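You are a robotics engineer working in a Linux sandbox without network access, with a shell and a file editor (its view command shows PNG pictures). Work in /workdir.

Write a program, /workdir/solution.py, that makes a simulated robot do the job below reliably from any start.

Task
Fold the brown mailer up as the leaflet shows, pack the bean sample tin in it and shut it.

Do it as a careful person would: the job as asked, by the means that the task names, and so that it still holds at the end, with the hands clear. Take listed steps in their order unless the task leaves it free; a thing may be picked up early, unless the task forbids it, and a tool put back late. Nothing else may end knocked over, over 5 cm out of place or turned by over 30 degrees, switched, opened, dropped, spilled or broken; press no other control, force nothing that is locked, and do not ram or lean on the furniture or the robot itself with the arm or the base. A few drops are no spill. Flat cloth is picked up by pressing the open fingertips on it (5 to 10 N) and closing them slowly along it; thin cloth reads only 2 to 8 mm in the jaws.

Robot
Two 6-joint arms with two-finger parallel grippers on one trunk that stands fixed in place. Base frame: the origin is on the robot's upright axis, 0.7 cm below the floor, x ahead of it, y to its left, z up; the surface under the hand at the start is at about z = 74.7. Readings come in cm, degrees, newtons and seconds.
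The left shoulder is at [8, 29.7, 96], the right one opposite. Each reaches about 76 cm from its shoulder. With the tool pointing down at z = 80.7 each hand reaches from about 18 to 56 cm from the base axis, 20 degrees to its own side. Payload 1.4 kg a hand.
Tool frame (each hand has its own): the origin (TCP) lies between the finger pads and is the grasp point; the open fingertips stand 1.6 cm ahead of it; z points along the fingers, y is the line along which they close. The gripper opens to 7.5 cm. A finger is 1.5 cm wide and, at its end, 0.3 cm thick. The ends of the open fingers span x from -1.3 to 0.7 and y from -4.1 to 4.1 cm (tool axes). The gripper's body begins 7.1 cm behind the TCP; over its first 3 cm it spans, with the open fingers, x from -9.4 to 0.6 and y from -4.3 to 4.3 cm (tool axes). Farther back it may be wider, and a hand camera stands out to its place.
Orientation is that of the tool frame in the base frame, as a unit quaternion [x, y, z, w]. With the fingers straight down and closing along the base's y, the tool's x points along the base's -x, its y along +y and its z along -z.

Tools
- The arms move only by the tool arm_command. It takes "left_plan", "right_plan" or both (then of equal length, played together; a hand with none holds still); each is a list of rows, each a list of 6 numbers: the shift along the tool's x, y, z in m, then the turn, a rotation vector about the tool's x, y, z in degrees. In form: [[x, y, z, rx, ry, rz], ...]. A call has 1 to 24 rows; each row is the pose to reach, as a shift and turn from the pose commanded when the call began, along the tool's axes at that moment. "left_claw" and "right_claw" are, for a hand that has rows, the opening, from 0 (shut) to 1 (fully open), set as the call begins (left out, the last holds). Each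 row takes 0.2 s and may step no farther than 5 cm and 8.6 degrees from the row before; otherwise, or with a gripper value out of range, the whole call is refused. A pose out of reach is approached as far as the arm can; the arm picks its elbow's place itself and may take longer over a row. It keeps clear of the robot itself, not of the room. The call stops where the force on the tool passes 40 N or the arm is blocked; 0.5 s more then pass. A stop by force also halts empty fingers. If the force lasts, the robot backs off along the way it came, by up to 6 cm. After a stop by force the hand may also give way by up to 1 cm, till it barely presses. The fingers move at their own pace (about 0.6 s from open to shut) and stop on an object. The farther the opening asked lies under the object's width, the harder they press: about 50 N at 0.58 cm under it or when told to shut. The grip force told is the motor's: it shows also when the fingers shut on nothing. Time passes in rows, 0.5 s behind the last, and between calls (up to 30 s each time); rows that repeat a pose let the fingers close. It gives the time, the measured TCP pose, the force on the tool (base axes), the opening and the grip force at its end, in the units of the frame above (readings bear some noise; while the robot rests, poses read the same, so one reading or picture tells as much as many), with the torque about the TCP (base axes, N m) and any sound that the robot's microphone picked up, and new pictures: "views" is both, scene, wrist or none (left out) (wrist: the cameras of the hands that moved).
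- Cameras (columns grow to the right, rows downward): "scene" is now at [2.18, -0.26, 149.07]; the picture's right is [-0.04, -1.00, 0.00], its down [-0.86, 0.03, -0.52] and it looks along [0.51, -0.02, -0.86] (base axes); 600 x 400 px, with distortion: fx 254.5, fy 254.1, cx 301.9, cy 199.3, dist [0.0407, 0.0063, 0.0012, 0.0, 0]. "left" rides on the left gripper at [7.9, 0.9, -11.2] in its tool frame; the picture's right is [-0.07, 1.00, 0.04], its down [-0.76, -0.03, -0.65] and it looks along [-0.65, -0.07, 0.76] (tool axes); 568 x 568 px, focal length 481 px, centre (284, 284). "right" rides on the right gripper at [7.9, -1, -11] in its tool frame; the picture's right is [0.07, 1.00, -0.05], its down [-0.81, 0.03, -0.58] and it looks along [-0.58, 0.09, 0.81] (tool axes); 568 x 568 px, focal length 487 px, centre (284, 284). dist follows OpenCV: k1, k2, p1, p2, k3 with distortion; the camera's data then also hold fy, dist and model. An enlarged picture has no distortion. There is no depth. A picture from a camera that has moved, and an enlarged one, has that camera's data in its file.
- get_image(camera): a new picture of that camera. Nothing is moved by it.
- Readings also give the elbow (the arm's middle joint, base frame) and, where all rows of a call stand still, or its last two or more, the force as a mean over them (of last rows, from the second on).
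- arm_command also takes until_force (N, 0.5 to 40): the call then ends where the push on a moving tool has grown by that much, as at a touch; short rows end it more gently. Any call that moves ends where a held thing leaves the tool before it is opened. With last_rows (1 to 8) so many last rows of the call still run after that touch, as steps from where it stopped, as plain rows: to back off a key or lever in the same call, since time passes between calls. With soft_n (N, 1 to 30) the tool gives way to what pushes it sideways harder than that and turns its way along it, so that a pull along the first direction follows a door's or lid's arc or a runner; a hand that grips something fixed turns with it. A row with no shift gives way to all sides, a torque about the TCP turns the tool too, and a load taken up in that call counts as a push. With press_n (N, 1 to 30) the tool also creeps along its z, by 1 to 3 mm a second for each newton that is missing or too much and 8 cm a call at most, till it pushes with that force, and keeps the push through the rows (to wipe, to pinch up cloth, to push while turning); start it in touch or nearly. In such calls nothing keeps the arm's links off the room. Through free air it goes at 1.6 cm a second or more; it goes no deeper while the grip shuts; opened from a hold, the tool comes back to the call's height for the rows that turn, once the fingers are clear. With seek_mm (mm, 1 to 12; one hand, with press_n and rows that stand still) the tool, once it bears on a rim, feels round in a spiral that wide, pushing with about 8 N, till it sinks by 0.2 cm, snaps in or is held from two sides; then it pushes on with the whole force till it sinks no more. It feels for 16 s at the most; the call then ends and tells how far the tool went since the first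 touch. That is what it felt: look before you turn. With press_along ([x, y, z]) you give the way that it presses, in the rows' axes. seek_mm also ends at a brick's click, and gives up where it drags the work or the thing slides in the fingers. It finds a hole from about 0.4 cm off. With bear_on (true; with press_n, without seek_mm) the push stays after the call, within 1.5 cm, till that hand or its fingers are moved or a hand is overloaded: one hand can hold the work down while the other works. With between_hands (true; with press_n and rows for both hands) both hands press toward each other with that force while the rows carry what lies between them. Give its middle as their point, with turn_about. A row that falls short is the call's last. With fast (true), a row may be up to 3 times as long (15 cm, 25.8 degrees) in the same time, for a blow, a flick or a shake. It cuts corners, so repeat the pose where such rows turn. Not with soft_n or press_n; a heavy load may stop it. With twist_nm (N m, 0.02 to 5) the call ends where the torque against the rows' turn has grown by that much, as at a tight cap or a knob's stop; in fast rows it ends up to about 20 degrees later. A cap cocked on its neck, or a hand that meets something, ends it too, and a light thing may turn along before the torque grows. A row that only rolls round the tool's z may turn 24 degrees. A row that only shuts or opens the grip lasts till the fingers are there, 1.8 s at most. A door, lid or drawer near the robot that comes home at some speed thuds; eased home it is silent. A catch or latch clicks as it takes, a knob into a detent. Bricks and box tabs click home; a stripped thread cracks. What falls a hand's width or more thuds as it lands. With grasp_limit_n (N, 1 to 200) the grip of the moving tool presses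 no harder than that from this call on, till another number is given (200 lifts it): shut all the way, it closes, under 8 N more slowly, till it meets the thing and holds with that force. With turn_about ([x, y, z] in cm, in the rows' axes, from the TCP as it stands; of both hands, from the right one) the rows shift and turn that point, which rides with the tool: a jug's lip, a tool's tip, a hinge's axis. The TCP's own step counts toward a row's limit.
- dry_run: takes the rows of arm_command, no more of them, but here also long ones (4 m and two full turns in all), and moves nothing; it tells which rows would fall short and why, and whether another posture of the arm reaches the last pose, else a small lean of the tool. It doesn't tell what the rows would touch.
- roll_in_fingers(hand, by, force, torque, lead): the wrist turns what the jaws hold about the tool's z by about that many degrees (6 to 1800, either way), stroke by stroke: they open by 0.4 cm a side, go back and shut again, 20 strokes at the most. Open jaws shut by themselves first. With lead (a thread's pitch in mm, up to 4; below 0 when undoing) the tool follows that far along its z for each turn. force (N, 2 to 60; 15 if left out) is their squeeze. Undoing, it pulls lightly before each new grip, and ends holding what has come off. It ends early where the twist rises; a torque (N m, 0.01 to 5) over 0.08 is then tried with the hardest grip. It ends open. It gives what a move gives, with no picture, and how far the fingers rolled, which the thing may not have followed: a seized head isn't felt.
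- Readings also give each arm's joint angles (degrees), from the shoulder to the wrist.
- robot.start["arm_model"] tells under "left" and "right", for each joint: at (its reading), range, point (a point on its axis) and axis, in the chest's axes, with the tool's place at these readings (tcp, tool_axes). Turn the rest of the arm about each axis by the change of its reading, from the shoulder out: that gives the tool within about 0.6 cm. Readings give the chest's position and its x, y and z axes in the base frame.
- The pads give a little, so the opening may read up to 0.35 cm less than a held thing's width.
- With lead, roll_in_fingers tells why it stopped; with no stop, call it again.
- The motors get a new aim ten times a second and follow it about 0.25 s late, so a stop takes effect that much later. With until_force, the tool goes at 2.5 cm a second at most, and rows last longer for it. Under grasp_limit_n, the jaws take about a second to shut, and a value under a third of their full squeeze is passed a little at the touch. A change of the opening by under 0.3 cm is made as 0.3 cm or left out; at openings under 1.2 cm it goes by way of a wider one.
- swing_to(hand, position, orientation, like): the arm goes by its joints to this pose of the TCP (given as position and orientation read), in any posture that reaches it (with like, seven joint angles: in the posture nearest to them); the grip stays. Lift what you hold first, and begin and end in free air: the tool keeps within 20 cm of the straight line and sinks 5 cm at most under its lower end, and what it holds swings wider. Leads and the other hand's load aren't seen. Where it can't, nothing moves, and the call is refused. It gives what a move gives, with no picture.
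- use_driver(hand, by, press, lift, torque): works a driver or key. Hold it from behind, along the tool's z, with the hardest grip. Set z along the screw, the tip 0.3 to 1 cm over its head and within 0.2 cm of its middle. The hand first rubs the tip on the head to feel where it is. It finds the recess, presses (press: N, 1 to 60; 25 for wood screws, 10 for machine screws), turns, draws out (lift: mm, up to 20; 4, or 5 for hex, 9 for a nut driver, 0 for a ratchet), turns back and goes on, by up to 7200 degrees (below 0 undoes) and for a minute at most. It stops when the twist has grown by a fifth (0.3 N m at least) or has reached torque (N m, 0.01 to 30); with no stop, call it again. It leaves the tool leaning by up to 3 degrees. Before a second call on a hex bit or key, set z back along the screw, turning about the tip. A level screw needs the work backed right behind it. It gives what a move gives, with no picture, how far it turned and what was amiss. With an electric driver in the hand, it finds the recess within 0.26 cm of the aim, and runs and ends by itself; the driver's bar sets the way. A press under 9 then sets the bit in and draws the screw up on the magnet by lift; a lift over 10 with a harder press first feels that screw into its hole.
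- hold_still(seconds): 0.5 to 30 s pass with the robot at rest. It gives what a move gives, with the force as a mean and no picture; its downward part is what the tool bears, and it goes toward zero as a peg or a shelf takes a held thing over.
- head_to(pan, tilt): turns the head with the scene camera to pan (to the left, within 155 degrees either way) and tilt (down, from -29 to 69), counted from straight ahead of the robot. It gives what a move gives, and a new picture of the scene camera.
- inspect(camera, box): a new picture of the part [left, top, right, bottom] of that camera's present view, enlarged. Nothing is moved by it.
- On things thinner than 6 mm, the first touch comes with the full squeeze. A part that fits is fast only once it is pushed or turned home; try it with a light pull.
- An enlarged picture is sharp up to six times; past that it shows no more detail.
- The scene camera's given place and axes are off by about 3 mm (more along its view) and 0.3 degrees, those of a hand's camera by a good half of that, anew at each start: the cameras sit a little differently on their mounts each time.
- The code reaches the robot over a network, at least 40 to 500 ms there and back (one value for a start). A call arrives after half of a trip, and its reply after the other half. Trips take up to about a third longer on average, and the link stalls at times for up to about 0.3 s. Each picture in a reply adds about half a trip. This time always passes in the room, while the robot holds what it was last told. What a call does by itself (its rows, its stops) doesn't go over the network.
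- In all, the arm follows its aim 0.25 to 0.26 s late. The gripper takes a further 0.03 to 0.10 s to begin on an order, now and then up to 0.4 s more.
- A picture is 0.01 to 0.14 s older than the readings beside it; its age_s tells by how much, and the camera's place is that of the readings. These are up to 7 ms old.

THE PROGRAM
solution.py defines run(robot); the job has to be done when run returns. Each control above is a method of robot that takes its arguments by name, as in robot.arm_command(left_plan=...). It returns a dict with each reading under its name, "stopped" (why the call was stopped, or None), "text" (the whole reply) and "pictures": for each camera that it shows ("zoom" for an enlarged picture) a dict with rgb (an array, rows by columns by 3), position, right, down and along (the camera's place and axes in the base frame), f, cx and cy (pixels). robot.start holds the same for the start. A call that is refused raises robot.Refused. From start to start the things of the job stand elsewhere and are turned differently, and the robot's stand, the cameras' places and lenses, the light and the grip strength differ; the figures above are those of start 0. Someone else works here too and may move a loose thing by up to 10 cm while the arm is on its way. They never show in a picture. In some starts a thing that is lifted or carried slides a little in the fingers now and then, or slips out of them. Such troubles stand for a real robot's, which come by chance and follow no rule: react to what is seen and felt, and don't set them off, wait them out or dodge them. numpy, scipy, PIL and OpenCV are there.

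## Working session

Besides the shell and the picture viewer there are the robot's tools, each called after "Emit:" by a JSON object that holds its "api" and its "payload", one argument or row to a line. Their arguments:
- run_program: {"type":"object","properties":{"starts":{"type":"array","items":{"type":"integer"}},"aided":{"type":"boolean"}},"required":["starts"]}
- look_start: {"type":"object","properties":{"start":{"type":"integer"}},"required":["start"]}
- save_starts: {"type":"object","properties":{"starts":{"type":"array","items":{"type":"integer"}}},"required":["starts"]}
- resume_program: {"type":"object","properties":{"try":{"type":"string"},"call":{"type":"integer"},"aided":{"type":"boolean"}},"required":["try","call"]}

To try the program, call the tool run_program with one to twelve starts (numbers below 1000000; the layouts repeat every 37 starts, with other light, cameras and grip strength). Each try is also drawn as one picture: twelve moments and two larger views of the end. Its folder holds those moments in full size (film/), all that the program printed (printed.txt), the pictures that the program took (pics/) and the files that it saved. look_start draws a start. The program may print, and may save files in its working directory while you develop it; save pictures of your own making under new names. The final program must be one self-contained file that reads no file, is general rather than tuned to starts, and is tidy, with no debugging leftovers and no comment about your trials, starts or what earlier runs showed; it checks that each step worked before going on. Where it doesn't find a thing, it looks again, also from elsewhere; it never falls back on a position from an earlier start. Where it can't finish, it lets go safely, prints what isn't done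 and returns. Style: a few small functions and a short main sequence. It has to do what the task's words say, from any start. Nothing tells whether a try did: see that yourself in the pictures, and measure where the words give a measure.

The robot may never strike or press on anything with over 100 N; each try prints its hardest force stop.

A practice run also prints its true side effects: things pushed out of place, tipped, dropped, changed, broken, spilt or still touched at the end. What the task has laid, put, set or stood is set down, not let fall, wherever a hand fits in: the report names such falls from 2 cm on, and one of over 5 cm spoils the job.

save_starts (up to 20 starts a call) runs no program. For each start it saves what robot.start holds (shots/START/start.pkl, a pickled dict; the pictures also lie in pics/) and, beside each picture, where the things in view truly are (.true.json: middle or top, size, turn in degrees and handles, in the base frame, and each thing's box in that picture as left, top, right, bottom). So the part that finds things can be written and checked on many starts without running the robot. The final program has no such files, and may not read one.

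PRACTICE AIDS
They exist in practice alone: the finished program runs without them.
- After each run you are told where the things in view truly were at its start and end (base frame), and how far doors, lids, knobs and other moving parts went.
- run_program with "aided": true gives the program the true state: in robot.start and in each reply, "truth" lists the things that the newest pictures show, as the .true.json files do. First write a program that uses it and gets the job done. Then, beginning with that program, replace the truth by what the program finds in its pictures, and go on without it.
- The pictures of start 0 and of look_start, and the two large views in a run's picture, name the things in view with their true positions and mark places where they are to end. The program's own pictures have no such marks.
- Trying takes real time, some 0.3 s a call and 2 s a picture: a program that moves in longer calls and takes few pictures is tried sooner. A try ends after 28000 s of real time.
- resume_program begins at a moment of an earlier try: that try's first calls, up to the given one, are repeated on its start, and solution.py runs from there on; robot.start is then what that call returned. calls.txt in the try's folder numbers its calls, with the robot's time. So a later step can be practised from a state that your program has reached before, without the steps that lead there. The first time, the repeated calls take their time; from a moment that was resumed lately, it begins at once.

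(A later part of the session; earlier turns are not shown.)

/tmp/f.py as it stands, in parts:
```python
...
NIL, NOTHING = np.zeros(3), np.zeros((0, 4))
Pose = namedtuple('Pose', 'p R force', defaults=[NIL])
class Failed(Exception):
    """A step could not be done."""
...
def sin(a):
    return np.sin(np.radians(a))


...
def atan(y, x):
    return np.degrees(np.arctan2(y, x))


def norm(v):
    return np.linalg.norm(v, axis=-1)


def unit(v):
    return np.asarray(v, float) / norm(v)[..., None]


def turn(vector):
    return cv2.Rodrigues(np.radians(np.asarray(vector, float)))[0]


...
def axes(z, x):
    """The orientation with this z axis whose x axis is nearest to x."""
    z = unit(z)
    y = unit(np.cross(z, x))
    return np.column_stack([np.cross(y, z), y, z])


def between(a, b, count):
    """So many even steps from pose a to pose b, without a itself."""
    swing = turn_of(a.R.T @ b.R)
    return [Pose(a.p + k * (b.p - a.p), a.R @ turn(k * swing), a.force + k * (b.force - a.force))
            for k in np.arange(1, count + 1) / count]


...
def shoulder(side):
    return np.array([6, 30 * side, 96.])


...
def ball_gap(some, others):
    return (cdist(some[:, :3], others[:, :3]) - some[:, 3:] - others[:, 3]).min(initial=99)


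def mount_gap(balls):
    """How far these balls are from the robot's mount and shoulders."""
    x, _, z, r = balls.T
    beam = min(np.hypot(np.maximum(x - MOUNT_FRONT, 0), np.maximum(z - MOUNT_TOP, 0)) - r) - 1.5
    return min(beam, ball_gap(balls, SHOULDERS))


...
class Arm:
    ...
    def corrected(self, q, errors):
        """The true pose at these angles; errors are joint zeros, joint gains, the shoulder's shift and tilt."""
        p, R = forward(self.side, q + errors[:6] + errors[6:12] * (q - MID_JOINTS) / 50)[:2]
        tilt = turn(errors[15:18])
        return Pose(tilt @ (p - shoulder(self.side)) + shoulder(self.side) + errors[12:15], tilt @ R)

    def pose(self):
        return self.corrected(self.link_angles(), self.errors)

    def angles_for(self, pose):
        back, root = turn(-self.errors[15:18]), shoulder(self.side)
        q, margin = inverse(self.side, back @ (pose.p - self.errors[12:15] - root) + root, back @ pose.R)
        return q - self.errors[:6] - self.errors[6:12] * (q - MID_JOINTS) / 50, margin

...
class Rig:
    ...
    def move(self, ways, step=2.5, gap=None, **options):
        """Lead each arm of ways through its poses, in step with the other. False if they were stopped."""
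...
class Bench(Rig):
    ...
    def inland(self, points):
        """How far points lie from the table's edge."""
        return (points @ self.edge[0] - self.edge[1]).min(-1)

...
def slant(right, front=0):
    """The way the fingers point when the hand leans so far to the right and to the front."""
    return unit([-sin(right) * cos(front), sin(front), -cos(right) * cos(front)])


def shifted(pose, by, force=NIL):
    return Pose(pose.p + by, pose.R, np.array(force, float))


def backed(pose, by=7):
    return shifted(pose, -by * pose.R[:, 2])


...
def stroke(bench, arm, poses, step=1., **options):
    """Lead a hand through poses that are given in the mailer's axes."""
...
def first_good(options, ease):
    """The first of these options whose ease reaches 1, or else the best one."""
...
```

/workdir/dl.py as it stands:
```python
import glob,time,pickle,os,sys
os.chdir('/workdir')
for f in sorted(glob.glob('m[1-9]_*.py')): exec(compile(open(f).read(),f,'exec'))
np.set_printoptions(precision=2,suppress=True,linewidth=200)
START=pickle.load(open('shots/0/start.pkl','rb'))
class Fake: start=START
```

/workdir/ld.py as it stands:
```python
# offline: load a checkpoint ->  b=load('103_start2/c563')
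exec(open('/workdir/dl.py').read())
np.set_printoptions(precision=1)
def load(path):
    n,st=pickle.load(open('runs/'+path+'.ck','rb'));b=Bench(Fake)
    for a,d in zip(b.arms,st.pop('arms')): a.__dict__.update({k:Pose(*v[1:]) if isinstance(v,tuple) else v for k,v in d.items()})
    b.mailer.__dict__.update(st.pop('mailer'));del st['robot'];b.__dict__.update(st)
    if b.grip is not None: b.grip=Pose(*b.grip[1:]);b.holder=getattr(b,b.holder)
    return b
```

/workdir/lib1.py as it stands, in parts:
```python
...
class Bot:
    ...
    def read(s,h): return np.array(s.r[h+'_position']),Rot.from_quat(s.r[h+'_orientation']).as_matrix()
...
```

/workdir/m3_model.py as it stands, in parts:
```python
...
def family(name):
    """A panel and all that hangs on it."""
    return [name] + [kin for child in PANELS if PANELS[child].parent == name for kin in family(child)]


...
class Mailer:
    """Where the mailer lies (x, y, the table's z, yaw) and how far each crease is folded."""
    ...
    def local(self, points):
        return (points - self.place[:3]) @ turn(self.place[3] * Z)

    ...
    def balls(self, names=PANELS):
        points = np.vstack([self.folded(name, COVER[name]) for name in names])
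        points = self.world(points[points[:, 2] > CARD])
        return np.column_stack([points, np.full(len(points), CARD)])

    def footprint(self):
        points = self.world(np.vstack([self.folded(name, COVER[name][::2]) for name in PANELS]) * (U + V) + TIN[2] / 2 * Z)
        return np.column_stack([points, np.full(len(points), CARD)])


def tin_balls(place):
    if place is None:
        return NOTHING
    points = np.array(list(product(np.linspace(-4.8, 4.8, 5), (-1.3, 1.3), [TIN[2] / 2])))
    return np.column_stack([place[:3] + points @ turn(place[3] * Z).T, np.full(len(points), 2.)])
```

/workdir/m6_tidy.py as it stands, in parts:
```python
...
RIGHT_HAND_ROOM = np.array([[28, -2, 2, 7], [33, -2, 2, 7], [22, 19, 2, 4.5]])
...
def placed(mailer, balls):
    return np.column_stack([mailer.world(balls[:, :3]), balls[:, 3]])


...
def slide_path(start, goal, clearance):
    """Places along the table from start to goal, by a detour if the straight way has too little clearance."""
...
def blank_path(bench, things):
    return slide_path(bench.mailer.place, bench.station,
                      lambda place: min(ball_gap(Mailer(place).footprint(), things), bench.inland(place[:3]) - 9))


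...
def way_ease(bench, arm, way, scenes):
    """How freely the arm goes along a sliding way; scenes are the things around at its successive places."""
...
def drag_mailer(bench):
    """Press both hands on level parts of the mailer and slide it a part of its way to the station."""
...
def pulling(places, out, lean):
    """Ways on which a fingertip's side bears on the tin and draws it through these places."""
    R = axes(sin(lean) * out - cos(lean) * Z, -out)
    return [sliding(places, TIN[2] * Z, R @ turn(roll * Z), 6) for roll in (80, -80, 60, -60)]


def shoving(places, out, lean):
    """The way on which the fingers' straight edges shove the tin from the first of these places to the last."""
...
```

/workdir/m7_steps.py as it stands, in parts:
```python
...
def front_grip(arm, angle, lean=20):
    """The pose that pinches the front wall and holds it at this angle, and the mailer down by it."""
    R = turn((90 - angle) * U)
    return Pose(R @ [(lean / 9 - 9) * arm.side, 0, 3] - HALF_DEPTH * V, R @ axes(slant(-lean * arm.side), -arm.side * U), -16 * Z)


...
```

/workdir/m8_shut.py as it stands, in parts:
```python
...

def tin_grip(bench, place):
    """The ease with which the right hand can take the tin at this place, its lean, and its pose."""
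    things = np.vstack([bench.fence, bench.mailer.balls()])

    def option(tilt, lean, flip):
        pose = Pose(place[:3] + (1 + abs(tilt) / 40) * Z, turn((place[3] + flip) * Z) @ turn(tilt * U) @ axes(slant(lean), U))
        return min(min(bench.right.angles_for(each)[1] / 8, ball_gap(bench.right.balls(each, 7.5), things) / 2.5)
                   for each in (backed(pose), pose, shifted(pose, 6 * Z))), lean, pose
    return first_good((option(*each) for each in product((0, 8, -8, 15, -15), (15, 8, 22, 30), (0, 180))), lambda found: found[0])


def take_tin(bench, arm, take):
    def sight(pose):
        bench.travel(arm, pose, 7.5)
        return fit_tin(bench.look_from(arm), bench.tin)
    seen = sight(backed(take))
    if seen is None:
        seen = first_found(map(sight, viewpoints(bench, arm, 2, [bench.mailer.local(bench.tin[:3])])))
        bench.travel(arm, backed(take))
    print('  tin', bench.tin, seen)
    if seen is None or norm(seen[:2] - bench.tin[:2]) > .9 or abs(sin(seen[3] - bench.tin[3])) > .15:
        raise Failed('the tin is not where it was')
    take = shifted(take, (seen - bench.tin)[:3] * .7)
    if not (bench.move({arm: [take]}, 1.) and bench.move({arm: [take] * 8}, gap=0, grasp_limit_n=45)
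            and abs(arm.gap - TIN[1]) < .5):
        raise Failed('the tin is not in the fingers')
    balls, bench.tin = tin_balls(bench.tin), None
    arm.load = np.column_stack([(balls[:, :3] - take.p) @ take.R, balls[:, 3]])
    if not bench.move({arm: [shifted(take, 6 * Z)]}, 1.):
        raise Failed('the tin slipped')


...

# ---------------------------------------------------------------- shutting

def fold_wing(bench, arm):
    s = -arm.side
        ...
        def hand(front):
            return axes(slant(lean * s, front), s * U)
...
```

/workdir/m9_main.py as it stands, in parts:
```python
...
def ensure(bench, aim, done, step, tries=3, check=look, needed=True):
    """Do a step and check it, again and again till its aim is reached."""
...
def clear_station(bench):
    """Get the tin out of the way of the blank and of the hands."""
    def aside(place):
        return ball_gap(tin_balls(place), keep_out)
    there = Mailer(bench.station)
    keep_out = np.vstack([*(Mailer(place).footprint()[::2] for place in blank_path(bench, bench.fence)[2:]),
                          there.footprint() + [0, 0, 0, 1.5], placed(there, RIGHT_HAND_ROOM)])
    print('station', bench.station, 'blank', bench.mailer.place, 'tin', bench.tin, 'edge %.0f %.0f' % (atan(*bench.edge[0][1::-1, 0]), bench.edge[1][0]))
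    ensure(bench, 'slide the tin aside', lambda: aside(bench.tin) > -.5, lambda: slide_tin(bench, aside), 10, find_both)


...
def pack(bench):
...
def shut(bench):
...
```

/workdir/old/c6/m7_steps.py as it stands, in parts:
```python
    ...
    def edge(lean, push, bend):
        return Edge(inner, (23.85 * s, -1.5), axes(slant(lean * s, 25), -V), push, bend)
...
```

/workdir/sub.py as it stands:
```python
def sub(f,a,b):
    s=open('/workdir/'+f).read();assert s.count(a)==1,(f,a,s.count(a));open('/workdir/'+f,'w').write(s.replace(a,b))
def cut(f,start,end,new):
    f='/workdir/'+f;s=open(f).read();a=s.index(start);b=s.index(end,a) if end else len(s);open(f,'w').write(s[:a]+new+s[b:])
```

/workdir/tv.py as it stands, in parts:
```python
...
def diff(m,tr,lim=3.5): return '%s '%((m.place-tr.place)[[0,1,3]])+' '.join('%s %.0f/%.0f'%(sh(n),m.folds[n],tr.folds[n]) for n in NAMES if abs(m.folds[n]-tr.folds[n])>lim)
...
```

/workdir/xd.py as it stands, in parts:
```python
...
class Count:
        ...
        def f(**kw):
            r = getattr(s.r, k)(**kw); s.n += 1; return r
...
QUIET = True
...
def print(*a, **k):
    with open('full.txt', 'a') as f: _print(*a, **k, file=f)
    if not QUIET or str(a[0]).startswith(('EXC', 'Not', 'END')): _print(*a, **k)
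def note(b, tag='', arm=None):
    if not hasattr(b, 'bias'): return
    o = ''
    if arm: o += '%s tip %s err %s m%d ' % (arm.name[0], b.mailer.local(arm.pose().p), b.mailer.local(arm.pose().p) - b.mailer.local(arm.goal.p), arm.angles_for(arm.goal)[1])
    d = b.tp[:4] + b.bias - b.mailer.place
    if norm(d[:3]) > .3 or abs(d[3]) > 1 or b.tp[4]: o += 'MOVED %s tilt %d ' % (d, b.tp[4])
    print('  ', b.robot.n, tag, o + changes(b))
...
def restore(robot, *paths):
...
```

```bash
cd /workdir && cat > t13.py <<'E'
exec(open('ld.py').read())
import sys
for ck in sys.argv[1:]:
  b=load(ck);p0=b.mailer.place.copy();print(ck,p0,'edge %.0f'%atan(*b.edge[0][1::-1,0]))
  for dy in 0,8:
    b.mailer.place=p0+[0,dy,0,0]
    card = np.vstack([b.mailer.footprint(), b.fence]);o=''
    for yaw in range(0,180,15):
        goals=[np.array([x, y, b.tin[2],yaw]) for x, y in product(range(30, 68, 2), range(-44, 6, 2))]
        goals=[g for g in goals if min(ball_gap(tin_balls(g), card), b.inland(g[:3]) - 5)>1]
        goals.sort(key=lambda goal: abs(norm(goal[:2] - shoulder(-1)[:2]) - 42))
        F=[]
        def fit(g): F.append(min(tin_grip(b, g + [1, y, 0, 0])[0] for y in (-1, 1)));return F[-1]
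        g=first_good(goals[:25],fit);o+='%d:%.1f(%d,%d) '%(yaw,max(F),*g[:2])
    print(' ',dy,o)
E
python t13.py 118_start125/c602 118_start112/c600 > /tmp/o1 & python t13.py 118_start113/c586 118_start130/c617 >/tmp/o2; wait; cat /tmp/o1 /tmp/o2; grep -h '^station' runs/11[48]*/full.txt | cut -c1-30 | sort | uniq -c | sort -k4 -n | tr '\n' ';' | sed 's/  */ /g'
```

```text
118_start125/c602 [ 42.6   3.6  75.1 -89.5] edge 58
  0 0:1.1(60,-18) 15:1.1(58,-16) 30:1.0(58,-16) 45:1.6(60,-18) 60:1.0(60,-18) 75:1.0(60,-18) 90:1.1(62,-18) 105:0.7(60,-18) 120:0.7(60,-18) 135:-0.3(66,-16) 150:0.6(66,-22) 165:1.3(64,-20) 
  8 0:1.1(52,-12) 15:1.2(52,-12) 30:1.1(52,-12) 45:1.0(52,-12) 60:1.1(54,-14) 75:1.0(52,-12) 90:1.3(52,-12) 105:1.0(52,-12) 120:1.2(54,-14) 135:1.1(52,-12) 150:1.0(52,-12) 165:1.1(52,-12) 
118_start112/c600 [ 41.6   9.3  73.8 -91.8] edge 48
  0 0:1.2(56,-12) 15:1.0(56,-12) 30:1.0(56,-12) 45:1.1(56,-12) 60:1.1(56,-12) 75:1.5(58,-14) 90:1.0(58,-14) 105:1.0(58,-14) 120:1.3(58,-14) 135:1.2(64,-20) 150:1.2(60,-16) 165:1.2(56,-12) 
  8 0:1.2(50,-8) 15:1.3(50,-8) 30:1.0(50,-8) 45:1.1(50,-8) 60:1.0(50,-8) 75:1.1(50,-8) 90:1.2(50,-8) 105:1.3(50,-8) 120:1.0(48,-6) 135:1.2(48,-6) 150:1.2(50,-8) 165:1.3(50,-8) 
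118_start113/c586 [ 42.   10.5  73.9 -89.5] edge 58
  0 0:1.0(60,-10) 15:1.1(60,-10) 30:1.0(58,-8) 45:1.4(60,-10) 60:1.1(60,-10) 75:1.3(64,-12) 90:1.2(62,-10) 105:0.8(60,-10) 120:0.5(60,-10) 135:0.1(60,-8) 150:-0.0(64,-12) 165:0.9(64,-12) 
  8 0:1.3(54,-6) 15:1.4(54,-6) 30:1.0(54,-6) 45:1.3(54,-6) 60:1.0(54,-6) 75:1.0(56,-6) 90:1.4(54,-6) 105:1.4(54,-6) 120:1.3(54,-6) 135:1.0(50,-4) 150:1.1(52,-4) 165:1.1(52,-4) 
118_start130/c617 [ 41.    1.4  74.1 -90.7] edge 55
  0 0:1.1(56,-18) 15:1.0(56,-18) 30:1.2(56,-18) 45:1.0(56,-18) 60:1.0(56,-18) 75:1.1(56,-18) 90:1.3(58,-20) 105:1.0(60,-20) 120:0.9(62,-18) 135:0.6(64,-24) 150:1.0(64,-24) 165:1.1(62,-22) 
  8 0:1.0(50,-14) 15:1.0(50,-14) 30:1.0(50,-14) 45:1.0(50,-14) 60:1.0(52,-16) 75:1.1(52,-16) 90:1.1(50,-14) 105:1.3(50,-14) 120:1.1(52,-16) 135:1.0(50,-14) 150:1.1(50,-14) 165:1.1(50,-14) 
 1 station [ 40. -2. 75.1 -90; 1 station [ 41. 0. 74.4 -90; 1 station [ 41. 1. 73.1 -90; 1 station [ 41. 2. 73.4 -90; 1 station [ 41. 2. 74.1 -90; 1 station [ 41. 2. 74.3 -90; 1 station [ 41. 2. 75.2 -90; 1 station [ 41. 3. 75.1 -90; 1 station [ 41. 7. 73.2 -90; 1 station [ 41. 9. 73.1 -90; 1 station [ 41. 9. 73.8 -90; 1 station [ 41. 9. 75.5 -90; 1 station [ 41. -2. 74.6 -90; 1 station [ 41. -3. 72.8 -90; 1 station [ 41. 10. 73.9 -90; 1 station [ 41. 10. 75.2 -90; 2 station [ 41. 2. 73.7 -90; 2 station [ 41. 2. 74. -90.] ; 4 station [ 41. 2. 73.9 -90;
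```

```bash
cd /workdir && grep -v '^ *$' runs/118_start127/full.txt | sed -n '/^station/,$p' | sed 's/  */ /g' | cut -c1-170 | head -20; cat > t14.py <<'E'
exec(open('ld.py').read())
import sys
b=load(sys.argv[1])
img=np.full((800,900,3),255,np.uint8)
def px(p): return (int(400-p[1]*8),int(850-p[0]*8))
there = Mailer(b.station)
for B,c in ((b.fence,(200,200,200)),(there.footprint(),(200,200,250)),(b.mailer.balls(),(50,100,200)),(tin_balls(b.tin),(150,150,0)),(placed(there, RIGHT_HAND_ROOM),(0,0,0))):
    for x in B: cv2.circle(img,px(x),int(x[3]*8),c,1)
for x,y in product(range(20,100,2),range(-60,40,2)):
    if b.inland(np.array([x,y,0]))>0: cv2.circle(img,px([x,y]),1,(0,200,0),-1)
for s in 1,-1: cv2.circle(img,px(shoulder(s)),5,(0,0,0),-1)
cv2.imwrite('/tmp/a.png',img)
E
python t14.py 118_start127/c87
```

```text
station [ 41. 7. 73.2 -90. ] blank [ 29.2 17.7 73.2 -29.6] tin [66.2 13.4 73.2 26.6] edge 60 14
## 54 slide the tin aside 98s
 slide left 4.2 [66.2 13.4 73.2 26.6] [65.6 19.5 75.1] [67.8 7.5 75.1] [ 72. -18.] [ 0.2 -0.5 -0.9] 0.4 2.1
## 65 slide the tin aside 123s
 slide left 2.5 [68.7 3.9 73.2 10.5] [69.1 8.9 75.1] [70.3 1.2 75.1] [ 72. -18.] [ 0. -0.8 -0.5] 0.5 2.1
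## 76 slide the tin aside 147s
 slide right 3.0 [70. -2.6 73.2 9.5] [67.7 3.6 75.1] [71. -2.6 75.1] [ 74. -10.] [ 0. -0.7 -0.7] 0.7 10.0
## 87 slide the tin aside 172s
 slide right 2.5 [72.4 -6.2 73.2 29.2] [73.7 1.8 75.1] [73.4 -7. 75.1] [ 72. -16.] [-0.2 -0.8 -0.5] -0.6 3.8
Trying to slide the tin aside: the right hand finds no free way
## 92 slide the tin aside 180s
 slide right 2.5 [72.4 -6.2 73.2 29.2] [73.7 1.8 75.1] [73.4 -8.9 75.1] [ 72. -16.] [-0.2 -0.8 -0.5] -0.6 3.8
Trying to slide the tin aside: the right hand finds no free way
## 96 slide the tin aside 188s
 slide right 2.5 [72.4 -6.2 73.2 29.2] [73.8 1.8 75.1] [73.4 -7. 75.1] [ 72. -16.] [-0.2 -0.8 -0.5] -0.6 3.8
Trying to slide the tin aside: the right hand finds no free way
## 100 slide the tin aside 195s
 slide right 2.5 [72.4 -6.2 73.2 29.2] [73.7 1.8 75.1] [73.4 -7. 75.1] [ 72. -16.] [-0.2 -0.8 -0.5] -0.6 3.8
Trying to slide the tin aside: the right hand finds no free way
## 104 slide the tin aside 201s
```

View /tmp/a.png

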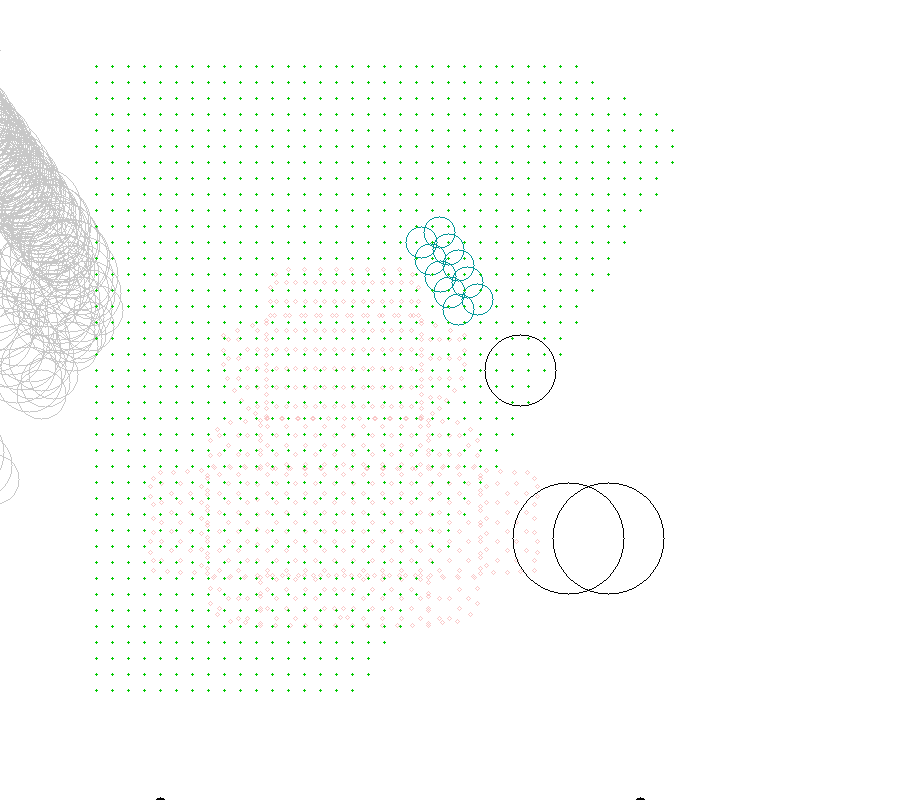

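```bash
cd /workdir && grep -n "drag_mailer\|blank_path\|slide_tin" m*.py | cut -c1-120; grep -n "def pinch_front" -B12 -A22 m7_steps.py; grep -n "def balls" -A14 m3_model.py
```

```text
m6_tidy.py:39:def blank_path(bench, things):
m6_tidy.py:82:def drag_mailer(bench):
m6_tidy.py:84:    places = blank_path(bench, np.vstack([bench.fence, tin_balls(bench.tin)]))
m6_tidy.py:125:def slide_tin(bench, fitness):
m8_shut.py:40:        return slide_tin(bench, lambda place: min(tin_grip(bench, place + [1, y, 0, 0])[0] for y in (-1, 1
m9_main.py:70:           lambda: drag_mailer(bench), needed=False, **options)
m9_main.py:92:    keep_out = np.vstack([*(Mailer(place).footprint()[::2] for place in blank_path(bench, bench.fence)[2:]
m9_main.py:95:    ensure(bench, 'slide the tin aside', lambda: aside(bench.tin) > -.5, lambda: slide_tin(bench, aside), 
112-
113-def raise_back(bench):
114-    plan = plan_sweep(bench, bench.right, 'back', (4, 21, 0), 142, 72, 2.4, 'lid', {'lid': 2.5}, (12.8, 21, 0))
115-    hold(bench, bench.left, [(-16.2, 0), (-19, 0)], plan.way, 22, bench.mailer.swept('back', 155))
116-    sweep(bench, bench.right, plan)
117-
118-
119-# ---------------------------------------------------------------- ears and side walls
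120-
121-FINGER_EDGE, NOTCH_PUSH = np.array([-3.1, 0, -3.2]), U / 9 - Z
122-
123-
124:def pinch_front(bench, arm):
125-    """Hold the front wall upright, and the mailer down by it."""
126-    take_front(bench, arm)
127-    stroke(bench, arm, [front_grip(arm, 90)])
128-    bench.holder, bench.grip, bench.held, bench.mailer.folds['front'] = arm, front_grip(arm, 90), 'front', 90
129-    note(bench, 'upright', arm)
130-
131-
132-def fold_ear(bench, arm, wall):
133-    name, s = f'{arm.name} {wall} ear', -arm.side
134-    how = (dict(spot=(14.5 * s, 9.1, 0), start=(15.6 * s, 10.8, 0), give={'back': .9}) if wall == 'back'
135-           else dict(spot=(14.5 * s, -9.6, 0)))
136-    sweep(bench, arm, plan_sweep(bench, arm, name, top=overfold(bench, name, 165), rest=90, force=2.2, **how))
137-
138-
139-def hold_ears(bench, arm):
140-    """Lay the fingers' slanted edges in the notch between the left ears, and so hold both long walls upright."""
141-    mailer, R = bench.mailer, turn(-7 * Z) @ axes(slant(-42, 8), U)
142-
143-    def bearing(back, spot, force):
144-        point = mailer.bent('back', back).folded('left back ear', np.array([*spot, CARD / 2]))
145-        return Pose(point - 1.5 * V - R @ FINGER_EDGE, R, force * NOTCH_PUSH)
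146-    way = [bearing(back, (-13.7, 12.5), push) for back, push in zip(np.linspace(mailer.folds['back'], 92, 4), (3, 5, 7, 9))]
114:    def balls(self, names=PANELS):
115-        points = np.vstack([self.folded(name, COVER[name]) for name in names])
116-        points = self.world(points[points[:, 2] > CARD])
117-        return np.column_stack([points, np.full(len(points), CARD)])
118-
119-    def footprint(self):
120-        points = self.world(np.vstack([self.folded(name, COVER[name][::2]) for name in PANELS]) * (U + V) + TIN[2] / 2 * Z)
121-        return np.column_stack([points, np.full(len(points), CARD)])
122-
123-
124-def tin_balls(place):
125-    if place is None:
126-        return NOTHING
127-    points = np.array(list(product(np.linspace(-4.8, 4.8, 5), (-1.3, 1.3), [TIN[2] / 2])))
128-    return np.column_stack([place[:3] + points @ turn(place[3] * Z).T, np.full(len(points), 2.)])
```

```bash
cd /workdir && cat > e.py <<'E'
from sub import *
sub('m6_tidy.py','''def blank_path(bench, things):
    return slide_path(bench.mailer.place, bench.station,
''','''def blank_path(bench, goal, things):
    return slide_path(bench.mailer.place, goal,
''')
sub('m6_tidy.py','''def drag_mailer(bench):
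    """Press both hands on level parts of the mailer and slide it a part of its way to the station."""
    places = blank_path(bench, np.vstack''','''def drag_mailer(bench, goal):
    """Press both hands on level parts of the mailer and slide it a part of its way to this place."""
    places = blank_path(bench, goal, np.vstack''')
sub('m9_main.py','drag_mailer(bench)','drag_mailer(bench, bench.station)')
sub('m9_main.py','blank_path(bench, bench.fence)','blank_path(bench, bench.station, bench.fence)')
sub('m9_main.py','''    ensure(bench, 'slide the tin aside', lambda: aside(bench.tin) > -.5, lambda: slide_tin(bench, aside), 10, find_both)''',
'''    ensure(bench, 'slide the tin aside', lambda: aside(bench.tin) > -.5, lambda: slide_tin(bench, tin_path(bench, aside)),
           12, find_both)''')
cut('m6_tidy.py','def slide_tin',"    if gap:\n",'''def tin_path(bench, fitness):
    """Places along the table from the tin to a handy one whose fitness is 1, or as near to that as can be."""
    def clearance(place, nudge=2.5):
        return min(ball_gap(tin_balls(place), card) + nudge, bench.inland(place[:3]) - 5)
    card = np.vstack([bench.mailer.footprint(), bench.fence])
    goals = [np.array([x, y, *bench.tin[2:]]) for x, y in product(range(30, 76, 2), range(-44, 6, 2))]
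    goals = [goal for goal in goals if clearance(goal, 0) > 1 and norm(goal - bench.tin) > 3]
    goals.sort(key=lambda goal: abs(norm(goal[:2] - shoulder(-1)[:2]) - 42) + norm(goal - bench.tin) / 3)
    return slide_path(bench.tin, first_good(goals, fitness), clearance)


def tin_ways(bench, places):
    """Ways to slide the tin through some of these places: how surely each works, the arm, its poses and its opening."""
    for count, lean, arm in product((11, 8, 6, 4), (15, 30, 45, 58), bench.arms[::-1]):
        out, shift = unit((places[count // 3, :3] - shoulder(arm.side)) * (U + V)), (places[count - 1] - places[0])[:3]
        if norm(shift) < 3:
            break
        inward = max(unit(np.diff(places[:count, :3], axis=0)) @ out) < -.5
        for way in pulling(places[:count], out, lean):
            yield (1 if lean < 50 else .9) * (1 if inward else .3), arm, way, 0
        if not inward and (norm(shift) < 16 or count == 4):
            for share in 1, .5, 0:
                aslant = unit(out - share * (out @ unit(shift)) * unit(shift))
                yield 1, arm, shoving(places[:count], aslant, lean), min(5, 2.1 / sin(lean))


def slide_tin(bench, places):
    """Pull or shove the tin through these places, as far as one arm can."""
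    scenes = [np.vstack([bench.fence, bench.mailer.balls()])] * len(places)
    _, arm, way, gap = first_good(tin_ways(bench, places), lambda option: min(option[0], way_ease(bench, *option[1:3], scenes)))
    print('  slide', _, arm.name, round(gap, 1), bench.tin, way[1].p, way[-2].p, places[-1, :2], way[0].R[2], round(way_ease(bench, arm, way, scenes), 1))
''')
cut('m8_shut.py',"    if not bench.move({arm: [shifted(take, 6 * Z)]}, 1.):",'\n\n# ---------------------------------------------------------------- shutting','''

def carrying(bench, arm, take, put):
    """A way for the tin that runs low over the table to the box's side, and then over its wall."""
    def way(detour, u, v):
        side = mailer.hand(Pose(np.array([u, v, 3.5]), put.R))
        halfway = arm.corrected((arm.angles_for(take)[0] + arm.angles_for(side)[0]) / 2, arm.errors)
        knots = [shifted(take, 2.5 * Z), Pose((take.p + side.p) / 2 + 1.5 * Z - detour * V, halfway.R), side,
                 shifted(side, 6 * Z), mailer.hand(shifted(put, 8 * Z - V))]
        return knots[:1] + [pose for a, b in zip(knots, knots[1:]) for pose in between(a, b, 6)]

    def ease(way):
        balls = np.vstack([arm.balls(pose) for pose in way[1:-3]])
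        lacks = [(10 - min(arm.angles_for(pose)[1] for pose in way)) / 4, 1.2 - ball_gap(balls, things), 2 - mount_gap(balls),
                 (3 - min(bench.inland(pose.p) for pose in way)) / 20]
        return 1 - np.sum(np.clip(lacks, 0, None) ** 2)
    mailer = bench.mailer
    things = np.vstack([bench.things(), mailer.balls(family('lid')) + [0, 0, 0, 1.5]])
    return first_good(starmap(way, product((0, 4, 8, 12), (20, 23, 27), (1, -2, -5))), ease)


def fetch_tin(bench):
    """Slide the tin to where the hand can take it. If there is no such place, slide the mailer away from it first."""
    def fitness(place):
        return min(tin_grip(bench, place + [1, y, 0, 0])[0] for y in (-1, 1))
    places, aside = tin_path(bench, fitness), bench.station + [0, 7, 0, 0]
    if fitness(places[-1]) < .9 and bench.mailer.place[1] < aside[1] - 2:
        drag_mailer(bench, aside)
    else:
        slide_tin(bench, places)


def pack_tin(bench):
    arm, (ease, lean, take) = bench.right, tin_grip(bench, bench.tin)
    if ease < .7:
        return fetch_tin(bench)
    put = Pose(np.array([-1, 0, 1.6]), turn(7 * U) @ axes(slant(lean), U))
    take_tin(bench, arm, take)
    way = carrying(bench, arm, take, put)
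    if not bench.move({arm: way}):
        raise Failed('the tin slipped or met something')
    stroke(bench, arm, [shifted(put, .7 * Z)])
    stroke(bench, arm, [shifted(put, NIL, -4 * Z)], .3)
    note(bench, 'put %.2f' % arm.gap, arm)
    if bench.mailer.local(arm.pose().p)[2] > put.p[2] + 2.2:
        bench.move({arm: way[::-1]})
        raise Failed('the tin did not go down into the box')
    arm.load = NOTHING
    stroke(bench, arm, [put] * 4, gap=6.3)
    stroke(bench, arm, [shifted(put, 8 * Z - V)], 1.5)
''')
sub('m8_shut.py','shifted(pose, 6 * Z))), lean','shifted(pose, 3 * Z))), lean')
sub('m7_steps.py','''    stroke(bench, arm, [front_grip(arm, 90)])
    bench.holder''','''    stroke(bench, arm, [shifted(front_grip(arm, 90), NIL, -8 * Z), front_grip(arm, 90)], .7)
    bench.holder''')
E
python e.py; grep -n "def front_grip" -A22 m7_steps.py; cat > t11.py <<'E'
exec(open('ld.py').read())
import glob,re
def test(b,tag):
        ease,lean,take=tin_grip(b,b.tin)
        if ease<.7: return
        arm=b.right;tin=b.tin
        balls, b.tin = tin_balls(b.tin), None;arm.gap=5.46
        arm.load = np.column_stack([(balls[:, :3] - take.p) @ take.R, balls[:, 3]])
        put = Pose(np.array([-1, 0, 1.6]), turn(7 * U) @ axes(slant(lean), U))
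        way=carrying(b,arm,take,put)
        B=np.vstack([arm.balls(p) for p in way])
        print(tag,b.mailer.local(tin[:3])[:2],lean,b.mailer.local(way[6].p)[:2],b.mailer.local(way[12].p)[:2],'m %d put %d lid %.1f all %.1f mount %.0f inl %.0f'%(min(arm.angles_for(p)[1] for p in way),arm.angles_for(b.mailer.hand(put))[1],ball_gap(B,b.mailer.balls(family('lid'))),ball_gap(B,b.things()),mount_gap(B),min(b.inland(p.p) for p in way)))
for d in sorted(glob.glob('runs/11[48]_start*')):
    ks=re.findall(r'## (\d+) pack the tin',open(d+'/full.txt').read())
    for k in ks[-1:]: test(load(d[5:]+'/c'+k),d[14:])
for yaw in (15,60,105,120,135,150,165):
    b=load('118_start113/c586');b.mailer.place[1]+=7;b.tin[[0,1,3]]=54,-6,yaw;test(b,'yaw%d'%yaw)
E
python t11.py | sed 's/  */ /g'
```

```text
43:def front_grip(arm, angle, lean=20):
44-    """The pose that pinches the front wall and holds it at this angle, and the mailer down by it."""
45-    R = turn((90 - angle) * U)
46-    return Pose(R @ [(lean / 9 - 9) * arm.side, 0, 3] - HALF_DEPTH * V, R @ axes(slant(-lean * arm.side), -arm.side * U), -16 * Z)
47-
48-
49-def to_front(bench, arm, lean):
50-    """The way to the front wall, as it leans: above it, with the open fingers round it, and pinching it."""
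51-    rest = bench.mailer.folds['front']
52-    angle = np.clip(rest + 18, 60, 90)
53-    grip = shifted(front_grip(arm, angle, lean), NIL)
54-    around = shifted(grip, max(0, WALL * sin(angle - rest) - 1.3) * turn((90 - angle) * U) @ -V)
55-    clear = backed(around, 4.2 / cos(lean))
56-    return [shifted(clear, 1.5 * Z), clear, around, grip]
57-
58-
59-def take_front(bench, arm, lean=20):
60-    above, *down, grip = to_front(bench, arm, lean)
61-    reach(bench, arm, above, 5)
62-    stroke(bench, arm, down)
63-    note(bench, 'around', arm)
64-    pinch(bench, arm, grip, CARD)
65-
39 [18.5 21.2] 30 [27.3 9.8] [20. -2.] m 16 put 45 lid 3.2 all 1.4 mount 11 inl -5
74 [42.1 3.5] 15 [31. 0.8] [20. -2.] m 42 put 52 lid 4.0 all 1.4 mount 12 inl 14
75 [21.5 21.7] 15 [28.7 8.7] [20. -5.] m 15 put 29 lid 3.2 all 1.0 mount 11 inl -7
77 [32.6 13.5] 15 [27.8 5.8] [23. -2.] m 37 put 50 lid 3.1 all 1.4 mount 11 inl 6
78 [34.2 18.3] 22 [28.6 9.6] [23. 1.] m 13 put 57 lid 2.7 all 1.4 mount 12 inl 4
80 [34.3 15.5] 15 [30.6 8.3] [27. 1.] m 26 put 48 lid 3.5 all 1.4 mount 12 inl -0
84 [31.2 24.4] 30 [33.6 12.6] [20. 1.] m 13 put 48 lid 2.8 all 1.4 mount 12 inl -3
85 [31.2 24. ] 30 [29.6 10.8] [20. -2.] m 8 put 66 lid 3.9 all 1.0 mount 12 inl -2
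89 [45.5 6.8] 15 [32.8 2.4] [20. -2.] m 42 put 48 lid 3.6 all 1.4 mount 11 inl 10
91 [32.9 20.7] 22 [28. 10.8] [23. 1.] m 9 put 59 lid 2.9 all 1.4 mount 12 inl 2
92 [31.4 18.2] 15 [35.2 10.2] [23. 1.] m 10 put 40 lid 2.8 all 1.4 mount 12 inl 0
93 [21.7 24. ] 30 [28.8 11.6] [20. -2.] m 24 put 70 lid 3.5 all 1.4 mount 11 inl -4
112 [20.6 13. ] 15 [24.3 4.1] [20. -5.] m 9 put 14 lid 0.1 all 0.1 mount 11 inl -4
113 [19.6 19.7] 30 [25.3 10.3] [23. 1.] m 19 put 39 lid 2.9 all 1.0 mount 12 inl -5
115 [35.6 19.2] 15 [29.3 8.6] [23. -2.] m 13 put 39 lid 2.9 all 1.4 mount 11 inl 2
116 [31.4 10.8] 15 [25.7 2.9] [20. -5.] m 38 put 47 lid 2.8 all 1.4 mount 11 inl 5
118 [31.1 13.4] 15 [27.1 4.2] [23. -5.] m 31 put 58 lid 3.0 all 1.4 mount 11 inl 16
119 [31.5 14.7] 15 [33.8 6.7] [20. -2.] m 37 put 58 lid 3.0 all 1.4 mount 11 inl 2
120 [33.1 22. ] 30 [30.5 9.9] [20. -2.] m 9 put 56 lid 4.5 all 1.4 mount 12 inl 1
123 [24. 9.2] 15 [31.5 5.5] [23. 1.] m 41 put 48 lid 2.6 all 1.0 mount 12 inl -1
124 [33.9 11.9] 15 [28.4 4.9] [23. -2.] m 33 put 56 lid 3.2 all 1.4 mount 11 inl 3
130 [22. 20.2] 22 [29. 9.2] [20. -2.] m 20 put 65 lid 2.6 all 1.4 mount 11 inl -5
yaw15 [23.6 11.8] 15 [27.3 4.8] [23. -2.] m -17 put -13 lid 3.0 all 1.0 mount 9 inl -0
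yaw60 [23.6 11.8] 30 [23.3 6.4] [23. 1.] m 9 put 13 lid 2.7 all 0.7 mount 12 inl 1
yaw105 [23.6 11.8] 22 [25.8 4.8] [20. -2.] m -4 put 0 lid 3.0 all 1.3 mount 9 inl 1
yaw120 [23.6 11.8] 22 [27.3 6.3] [23. 1.] m -4 put 0 lid 2.9 all 1.3 mount 9 inl 1
yaw135 [23.6 11.8] 15 [27.3 6.3] [23. 1.] m -17 put -13 lid 2.3 all 0.7 mount 9 inl 1
yaw150 [23.6 11.8] 15 [25.8 3.3] [20. -5.] m -17 put -13 lid 2.8 all 1.0 mount 9 inl 0
yaw165 [23.6 11.8] 15 [25.8 3.3] [20. -5.] m -17 put -13 lid 2.5 all 1.0 mount 9 inl 0
```

```bash
cd /workdir && grep -H ' put ' runs/11[48]*/full.txt | sed 's/runs.//; s/.full.txt//; s/  */ /g' | cut -d' ' -f1,4,7- | tr '\n' ';'; cat > e.py <<'E'
from sub import *
cut('m8_shut.py','def tin_grip','def take_tin','''def tin_grip(bench, place):
    """How easily the right hand can pack the tin from this place, and its poses for taking it and for putting it down."""
    arm, things = bench.right, np.vstack([bench.fence, bench.mailer.balls()])

    def option(tilt, lean, flip):
        take = Pose(place[:3] + (1 + abs(tilt) / 40) * Z, turn((place[3] + flip) * Z) @ turn(tilt * U) @ axes(slant(lean), U))
        put = Pose(np.array([max(-1, lean / 8 - 3), 0, 1.6]), turn(7 * U) @ axes(slant(lean), U))
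        poses = backed(take), take, shifted(take, 3 * Z)
        margin = min(arm.angles_for(pose)[1] for pose in (*poses, bench.mailer.hand(put)))
        return min(margin / 8, *(ball_gap(arm.balls(pose, 7.5), things) / 2.5 for pose in poses)), take, put
    return first_good(starmap(option, product((0, 8, -8, 15, -15), (15, 8, 22, 30), (0, 180))), lambda found: found[0])


''')
sub('m8_shut.py','(ease, lean, take)','(ease, take, put)')
sub('m8_shut.py','''    put = Pose(np.array([-1, 0, 1.6]), turn(7 * U) @ axes(slant(lean), U))
''','')
E
python e.py; sed -i 's/for dy in 0,8/for dy in 0,5,7/; s/range(0,180,15)/range(90,180,12)/' t13.py; python t13.py 118_start125/c602 118_start112/c600 > /tmp/o1 & python t13.py 118_start113/c586 118_start130/c617 >/tmp/o2; wait; echo; cat /tmp/o1 /tmp/o2
```

```text
114_start39: 5.47 [-0.5 -0.5 1.6] err [ 0.5 -0.5 0. ] m45 ;114_start74: 5.46 [-0.6 -0.6 1.3] err [ 0.4 -0.6 -0.3] m52 ;114_start75: 5.60 [-0.7 -0.4 1.9] err [ 0.3 -0.4 0.3] m29 MOVED [ 0.3 0.1 -0.2 -0.2] tilt 0 ;114_start77: 5.48 [-0.7 -0.3 1.7] err [ 0.3 -0.3 0.1] m50 ;114_start80: 5.47 [-0.8 -0.3 1.6] err [ 0.2 -0.3 0. ] m48 ;114_start84: 5.46 [-0.8 -0.5 1.6] err [ 0.2 -0.5 -0. ] m48 ;114_start85: 5.48 [-1.1 -0.1 1.9] err [-0.1 -0.1 0.3] m66 ;114_start89: 5.47 [-0.8 -0.4 1.4] err [ 0.2 -0.4 -0.2] m48 ;114_start91: 5.46 [-0.7 -0.8 1.6] err [ 0.3 -0.8 -0. ] m68 ;114_start92: 5.48 [-0.6 -0.6 1.6] err [ 0.4 -0.6 0. ] m52 ;114_start93: 5.48 [-0.7 -0.4 1.6] err [ 0.3 -0.4 -0. ] m70 ;118_start112: 5.47 [-6.8 3. 12.6] err [-5.8 3. 11. ] m14 MOVED [ 7.6 11. 6.9 -23.4] tilt 90 front=90 lid=-2 ;118_start113: 5.46 [-0.8 -0.5 1.9] err [ 0.2 -0.5 0.3] m39 ;118_start115: 5.48 [-0.3 -0.4 1.3] err [ 0.7 -0.4 -0.3] m39 ;118_start116: 5.46 [-0.5 -0.5 3. ] err [ 0.5 -0.5 1.4] m47 ;118_start118: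 5.45 [-0.6 -0.4 1.9] err [ 0.4 -0.4 0.3] m58 ;118_start119: 5.46 [-0.6 -0.4 1.6] err [ 0.4 -0.4 -0. ] m58 ;118_start120: 5.47 [-0.7 -0.5 1.8] err [ 0.3 -0.5 0.2] m56 ;118_start123: 5.46 [-0.7 -0.5 1.7] err [ 0.3 -0.5 0.1] m48 ;118_start124: 5.47 [-0.7 -0.7 1.8] err [ 0.3 -0.7 0.2] m56 ;118_start125: 5.48 [-0.9 -0.5 2.5] err [ 0.1 -0.5 0.9] m55 ;118_start130: 5.47 [-0.7 -0.4 1.6] err [ 0.3 -0.4 0. ] m65 ;
118_start125/c602 [ 42.6   3.6  75.1 -89.5] edge 58
  0 90:1.1(62,-18) 102:1.1(60,-18) 114:0.8(60,-18) 126:0.3(66,-20) 138:-0.2(66,-22) 150:0.6(66,-22) 162:1.1(64,-20) 174:1.2(58,-16) 
  5 90:1.3(58,-16) 102:1.2(56,-14) 114:1.1(54,-14) 126:0.7(66,-22) 138:1.1(54,-14) 150:1.1(54,-14) 162:1.1(54,-14) 174:1.3(54,-14) 
  7 90:1.4(54,-14) 102:1.2(54,-14) 114:1.2(54,-14) 126:1.0(60,-18) 138:1.2(54,-14) 150:1.1(54,-14) 162:1.2(54,-14) 174:1.2(54,-14) 
118_start112/c600 [ 41.6   9.3  73.8 -91.8] edge 48
  0 90:1.2(58,-14) 102:1.1(58,-14) 114:1.3(56,-12) 126:1.1(62,-18) 138:1.2(62,-18) 150:1.2(60,-16) 162:1.1(58,-14) 174:1.3(56,-12) 
  5 90:1.2(52,-10) 102:1.1(52,-10) 114:1.1(52,-10) 126:1.2(62,-18) 138:1.1(58,-14) 150:1.0(52,-10) 162:1.3(52,-10) 174:1.0(52,-10) 
  7 90:1.3(50,-8) 102:1.3(50,-8) 114:1.3(50,-8) 126:1.0(52,-10) 138:1.3(52,-10) 150:1.2(50,-8) 162:1.1(50,-8) 174:1.1(50,-8) 
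118_start113/c586 [ 42.   10.5  73.9 -89.5] edge 58
  0 90:1.3(62,-10) 102:0.8(60,-10) 114:0.8(60,-10) 126:0.6(60,-10) 138:-0.1(60,-10) 150:-0.0(64,-12) 162:0.8(64,-12) 174:1.2(60,-10) 
  5 90:1.1(58,-8) 102:1.0(58,-8) 114:1.3(56,-6) 126:0.9(56,-6) 138:0.4(64,-12) 150:1.1(60,-10) 162:1.1(58,-8) 174:1.2(58,-8) 
  7 90:1.1(54,-6) 102:1.6(54,-6) 114:1.3(54,-6) 126:0.5(54,-6) 138:0.8(64,-12) 150:1.1(58,-8) 162:1.1(58,-8) 174:1.2(54,-6) 
118_start130/c617 [ 41.    1.4  74.1 -90.7] edge 55
  0 90:1.1(58,-20) 102:1.1(58,-20) 114:1.1(60,-20) 126:0.9(64,-24) 138:0.8(64,-24) 150:1.0(64,-24) 162:1.3(62,-22) 174:1.1(58,-20) 
  5 90:1.0(54,-16) 102:1.1(54,-16) 114:1.4(56,-18) 126:1.0(60,-20) 138:1.2(58,-20) 150:1.0(52,-16) 162:1.2(52,-16) 174:1.1(52,-16) 
  7 90:1.0(52,-16) 102:1.2(52,-16) 114:1.2(52,-16) 126:1.1(58,-20) 138:1.0(50,-14) 150:1.2(50,-14) 162:1.0(50,-14) 174:1.1(52,-16) 
```

```bash
cd /workdir && cat > x8.py <<'E'
def main(robot):
    global QUIET;QUIET=False
    b=restore(robot,'118_start125/c602','118_start112/c611','118_start127/c87');L,R=b.arms
    if b.robot.n<100: clear_station(b);print(b.tin)
    else:
        pack(b);print(b.packed)
        if b.robot.n>660: shut(b)
E
./mk x8.py; cat x6.py
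```

```text
def main(robot):
    b=Bench(Count(robot));L,R=b.arms
    make_room(b);raise_walls(b);fold_sides(b);pack(b);shut(b)
```

Emit:
{"api": "resume_program", "payload": {
  "try": "118_start127",
  "call": 87,
  "aided": true
}}

```text
start 127: the program ran to its end; ended at 249 s after 19 calls; force stops 0; side effects: none; picture: runs/119_start127/film.png
truly, at the start (base frame, cm): brown mailer middle [29.7, 18.2, 73.3], turned -30.0 degrees; bean sample tin middle [66.8, 13.7, 74.8], turned 26.0 degrees; brown mailer inside top [29.9, 18.5, 73.4], turned -30.0 degrees; brown mailer back wall middle [34.6, 26.7, 73.3], turned to -0.0 degrees (shut 90.0, open 0.0); brown mailer left back ear middle [22.8, 33.3, 73.3], turned to 0.0 degrees (shut 90.0, open 0.0); brown mailer left outer wall middle [17.6, 25.1, 73.3], turned to 0.0 degrees (shut 90.0, open 0.0); brown mailer lid middle [39.4, 35.0, 73.3], turned to -0.0 degrees (shut 90.0, open 0.0); brown mailer left lid wing middle [29.0, 41.2, 73.3], turned to 0.0 degrees (shut 90.0, open 0.0); brown mailer front wall middle [24.8, 9.7, 73.3], turned to 0.0 degrees (shut 90.0, open 0.0); brown mailer right back ear middle [46.2, 19.8, 73.3], turned to 0.0 degrees (shut 90.0, open 0.0); brown mailer right outer wall middle [41.8, 11.2, 73.3], turned to 0.0 degrees (shut 90.0, open 0.0); brown mailer right lid wing middle [49.9, 29.1, 73.3], turned to 0.0 degrees (shut 90.0, open 0.0); brown mailer tuck flap middle [44.0, 43.1, 73.3], turned to -0.0 degrees (shut 90.0, open 0.0); brown mailer right wall top middle [44.9, 9.4, 73.3], turned to 0.0 degrees (shut 90.0, open 0.0); brown mailer right front ear middle [36.6, 3.0, 73.3], turned to -0.0 degrees (shut 90.0, open 0.0); brown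 mailer right inner wall middle [47.8, 7.7, 73.3], turned to 0.0 degrees (shut 90.0, open 0.0)
truly, at the end (base frame, cm): brown mailer middle [29.7, 18.2, 73.3], turned -30.0 degrees; bean sample tin middle [72.8, -16.3, 74.8], turned 29.0 degrees; brown mailer inside top [29.9, 18.5, 73.4], turned -30.0 degrees; brown mailer left lid wing middle [29.0, 41.2, 73.3], turned to 0.0 degrees (shut 90.0, open 0.0); brown mailer left back ear middle [22.8, 33.3, 73.3], turned to 0.0 degrees (shut 90.0, open 0.0); brown mailer lid middle [39.4, 35.0, 73.3], turned to -0.0 degrees (shut 90.0, open 0.0); brown mailer tuck flap middle [44.0, 43.1, 73.3], turned to -0.0 degrees (shut 90.0, open 0.0)
truly, parts that move: brown mailer back wall turns from 90 (shut) to 0 (open) degrees: -0 at the start, -0 to -0 on the way, -0 at the end; brown mailer left back ear turns from 90 (shut) to 0 (open) degrees: 0 at the start, 0 to 0 on the way, 0 at the end; brown mailer left outer wall turns from 90 (shut) to 0 (open) degrees: 0 at the start, 0 to 0 on the way, 0 at the end; brown mailer lid turns from 90 (shut) to 0 (open) degrees: -0 at the start, -0 to -0 on the way, -0 at the end; brown mailer left lid wing turns from 90 (shut) to 0 (open) degrees: 0 at the start, 0 to 0 on the way, 0 at the end; brown mailer front wall turns from 90 (shut) to 0 (open) degrees: 0 at the start, 0 to 0 on the way, 0 at the end; brown mailer right back ear turns from 90 (shut) to 0 (open) degrees: 0 at the start, 0 to 0 on the way, 0 at the end; brown mailer right outer wall turns from 90 (shut) to 0 (open) degrees: 0 at the start, 0 to 0 on the way, 0 at the end
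from 118_start127/c87 0.09732050807568898
station [ 41.    7.   73.2 -90. ] blank [ 29.2  17.7  73.2 -29.6] tin [72.4 -6.2 73.2 29.2] edge 60 14
## 87 slide the tin aside 112s
  slide 0.3 right 0 [72.4 -6.2 73.2 29.2] [72.4 -6.2 76.6] [ 72.  -16.   76.6] [ 72. -16.] [-0.1  0.7 -0.7] 0.4
  fit_tin 0.96 0.78
[ 72.2 -16.4  73.2  30. ]
END 139s
```

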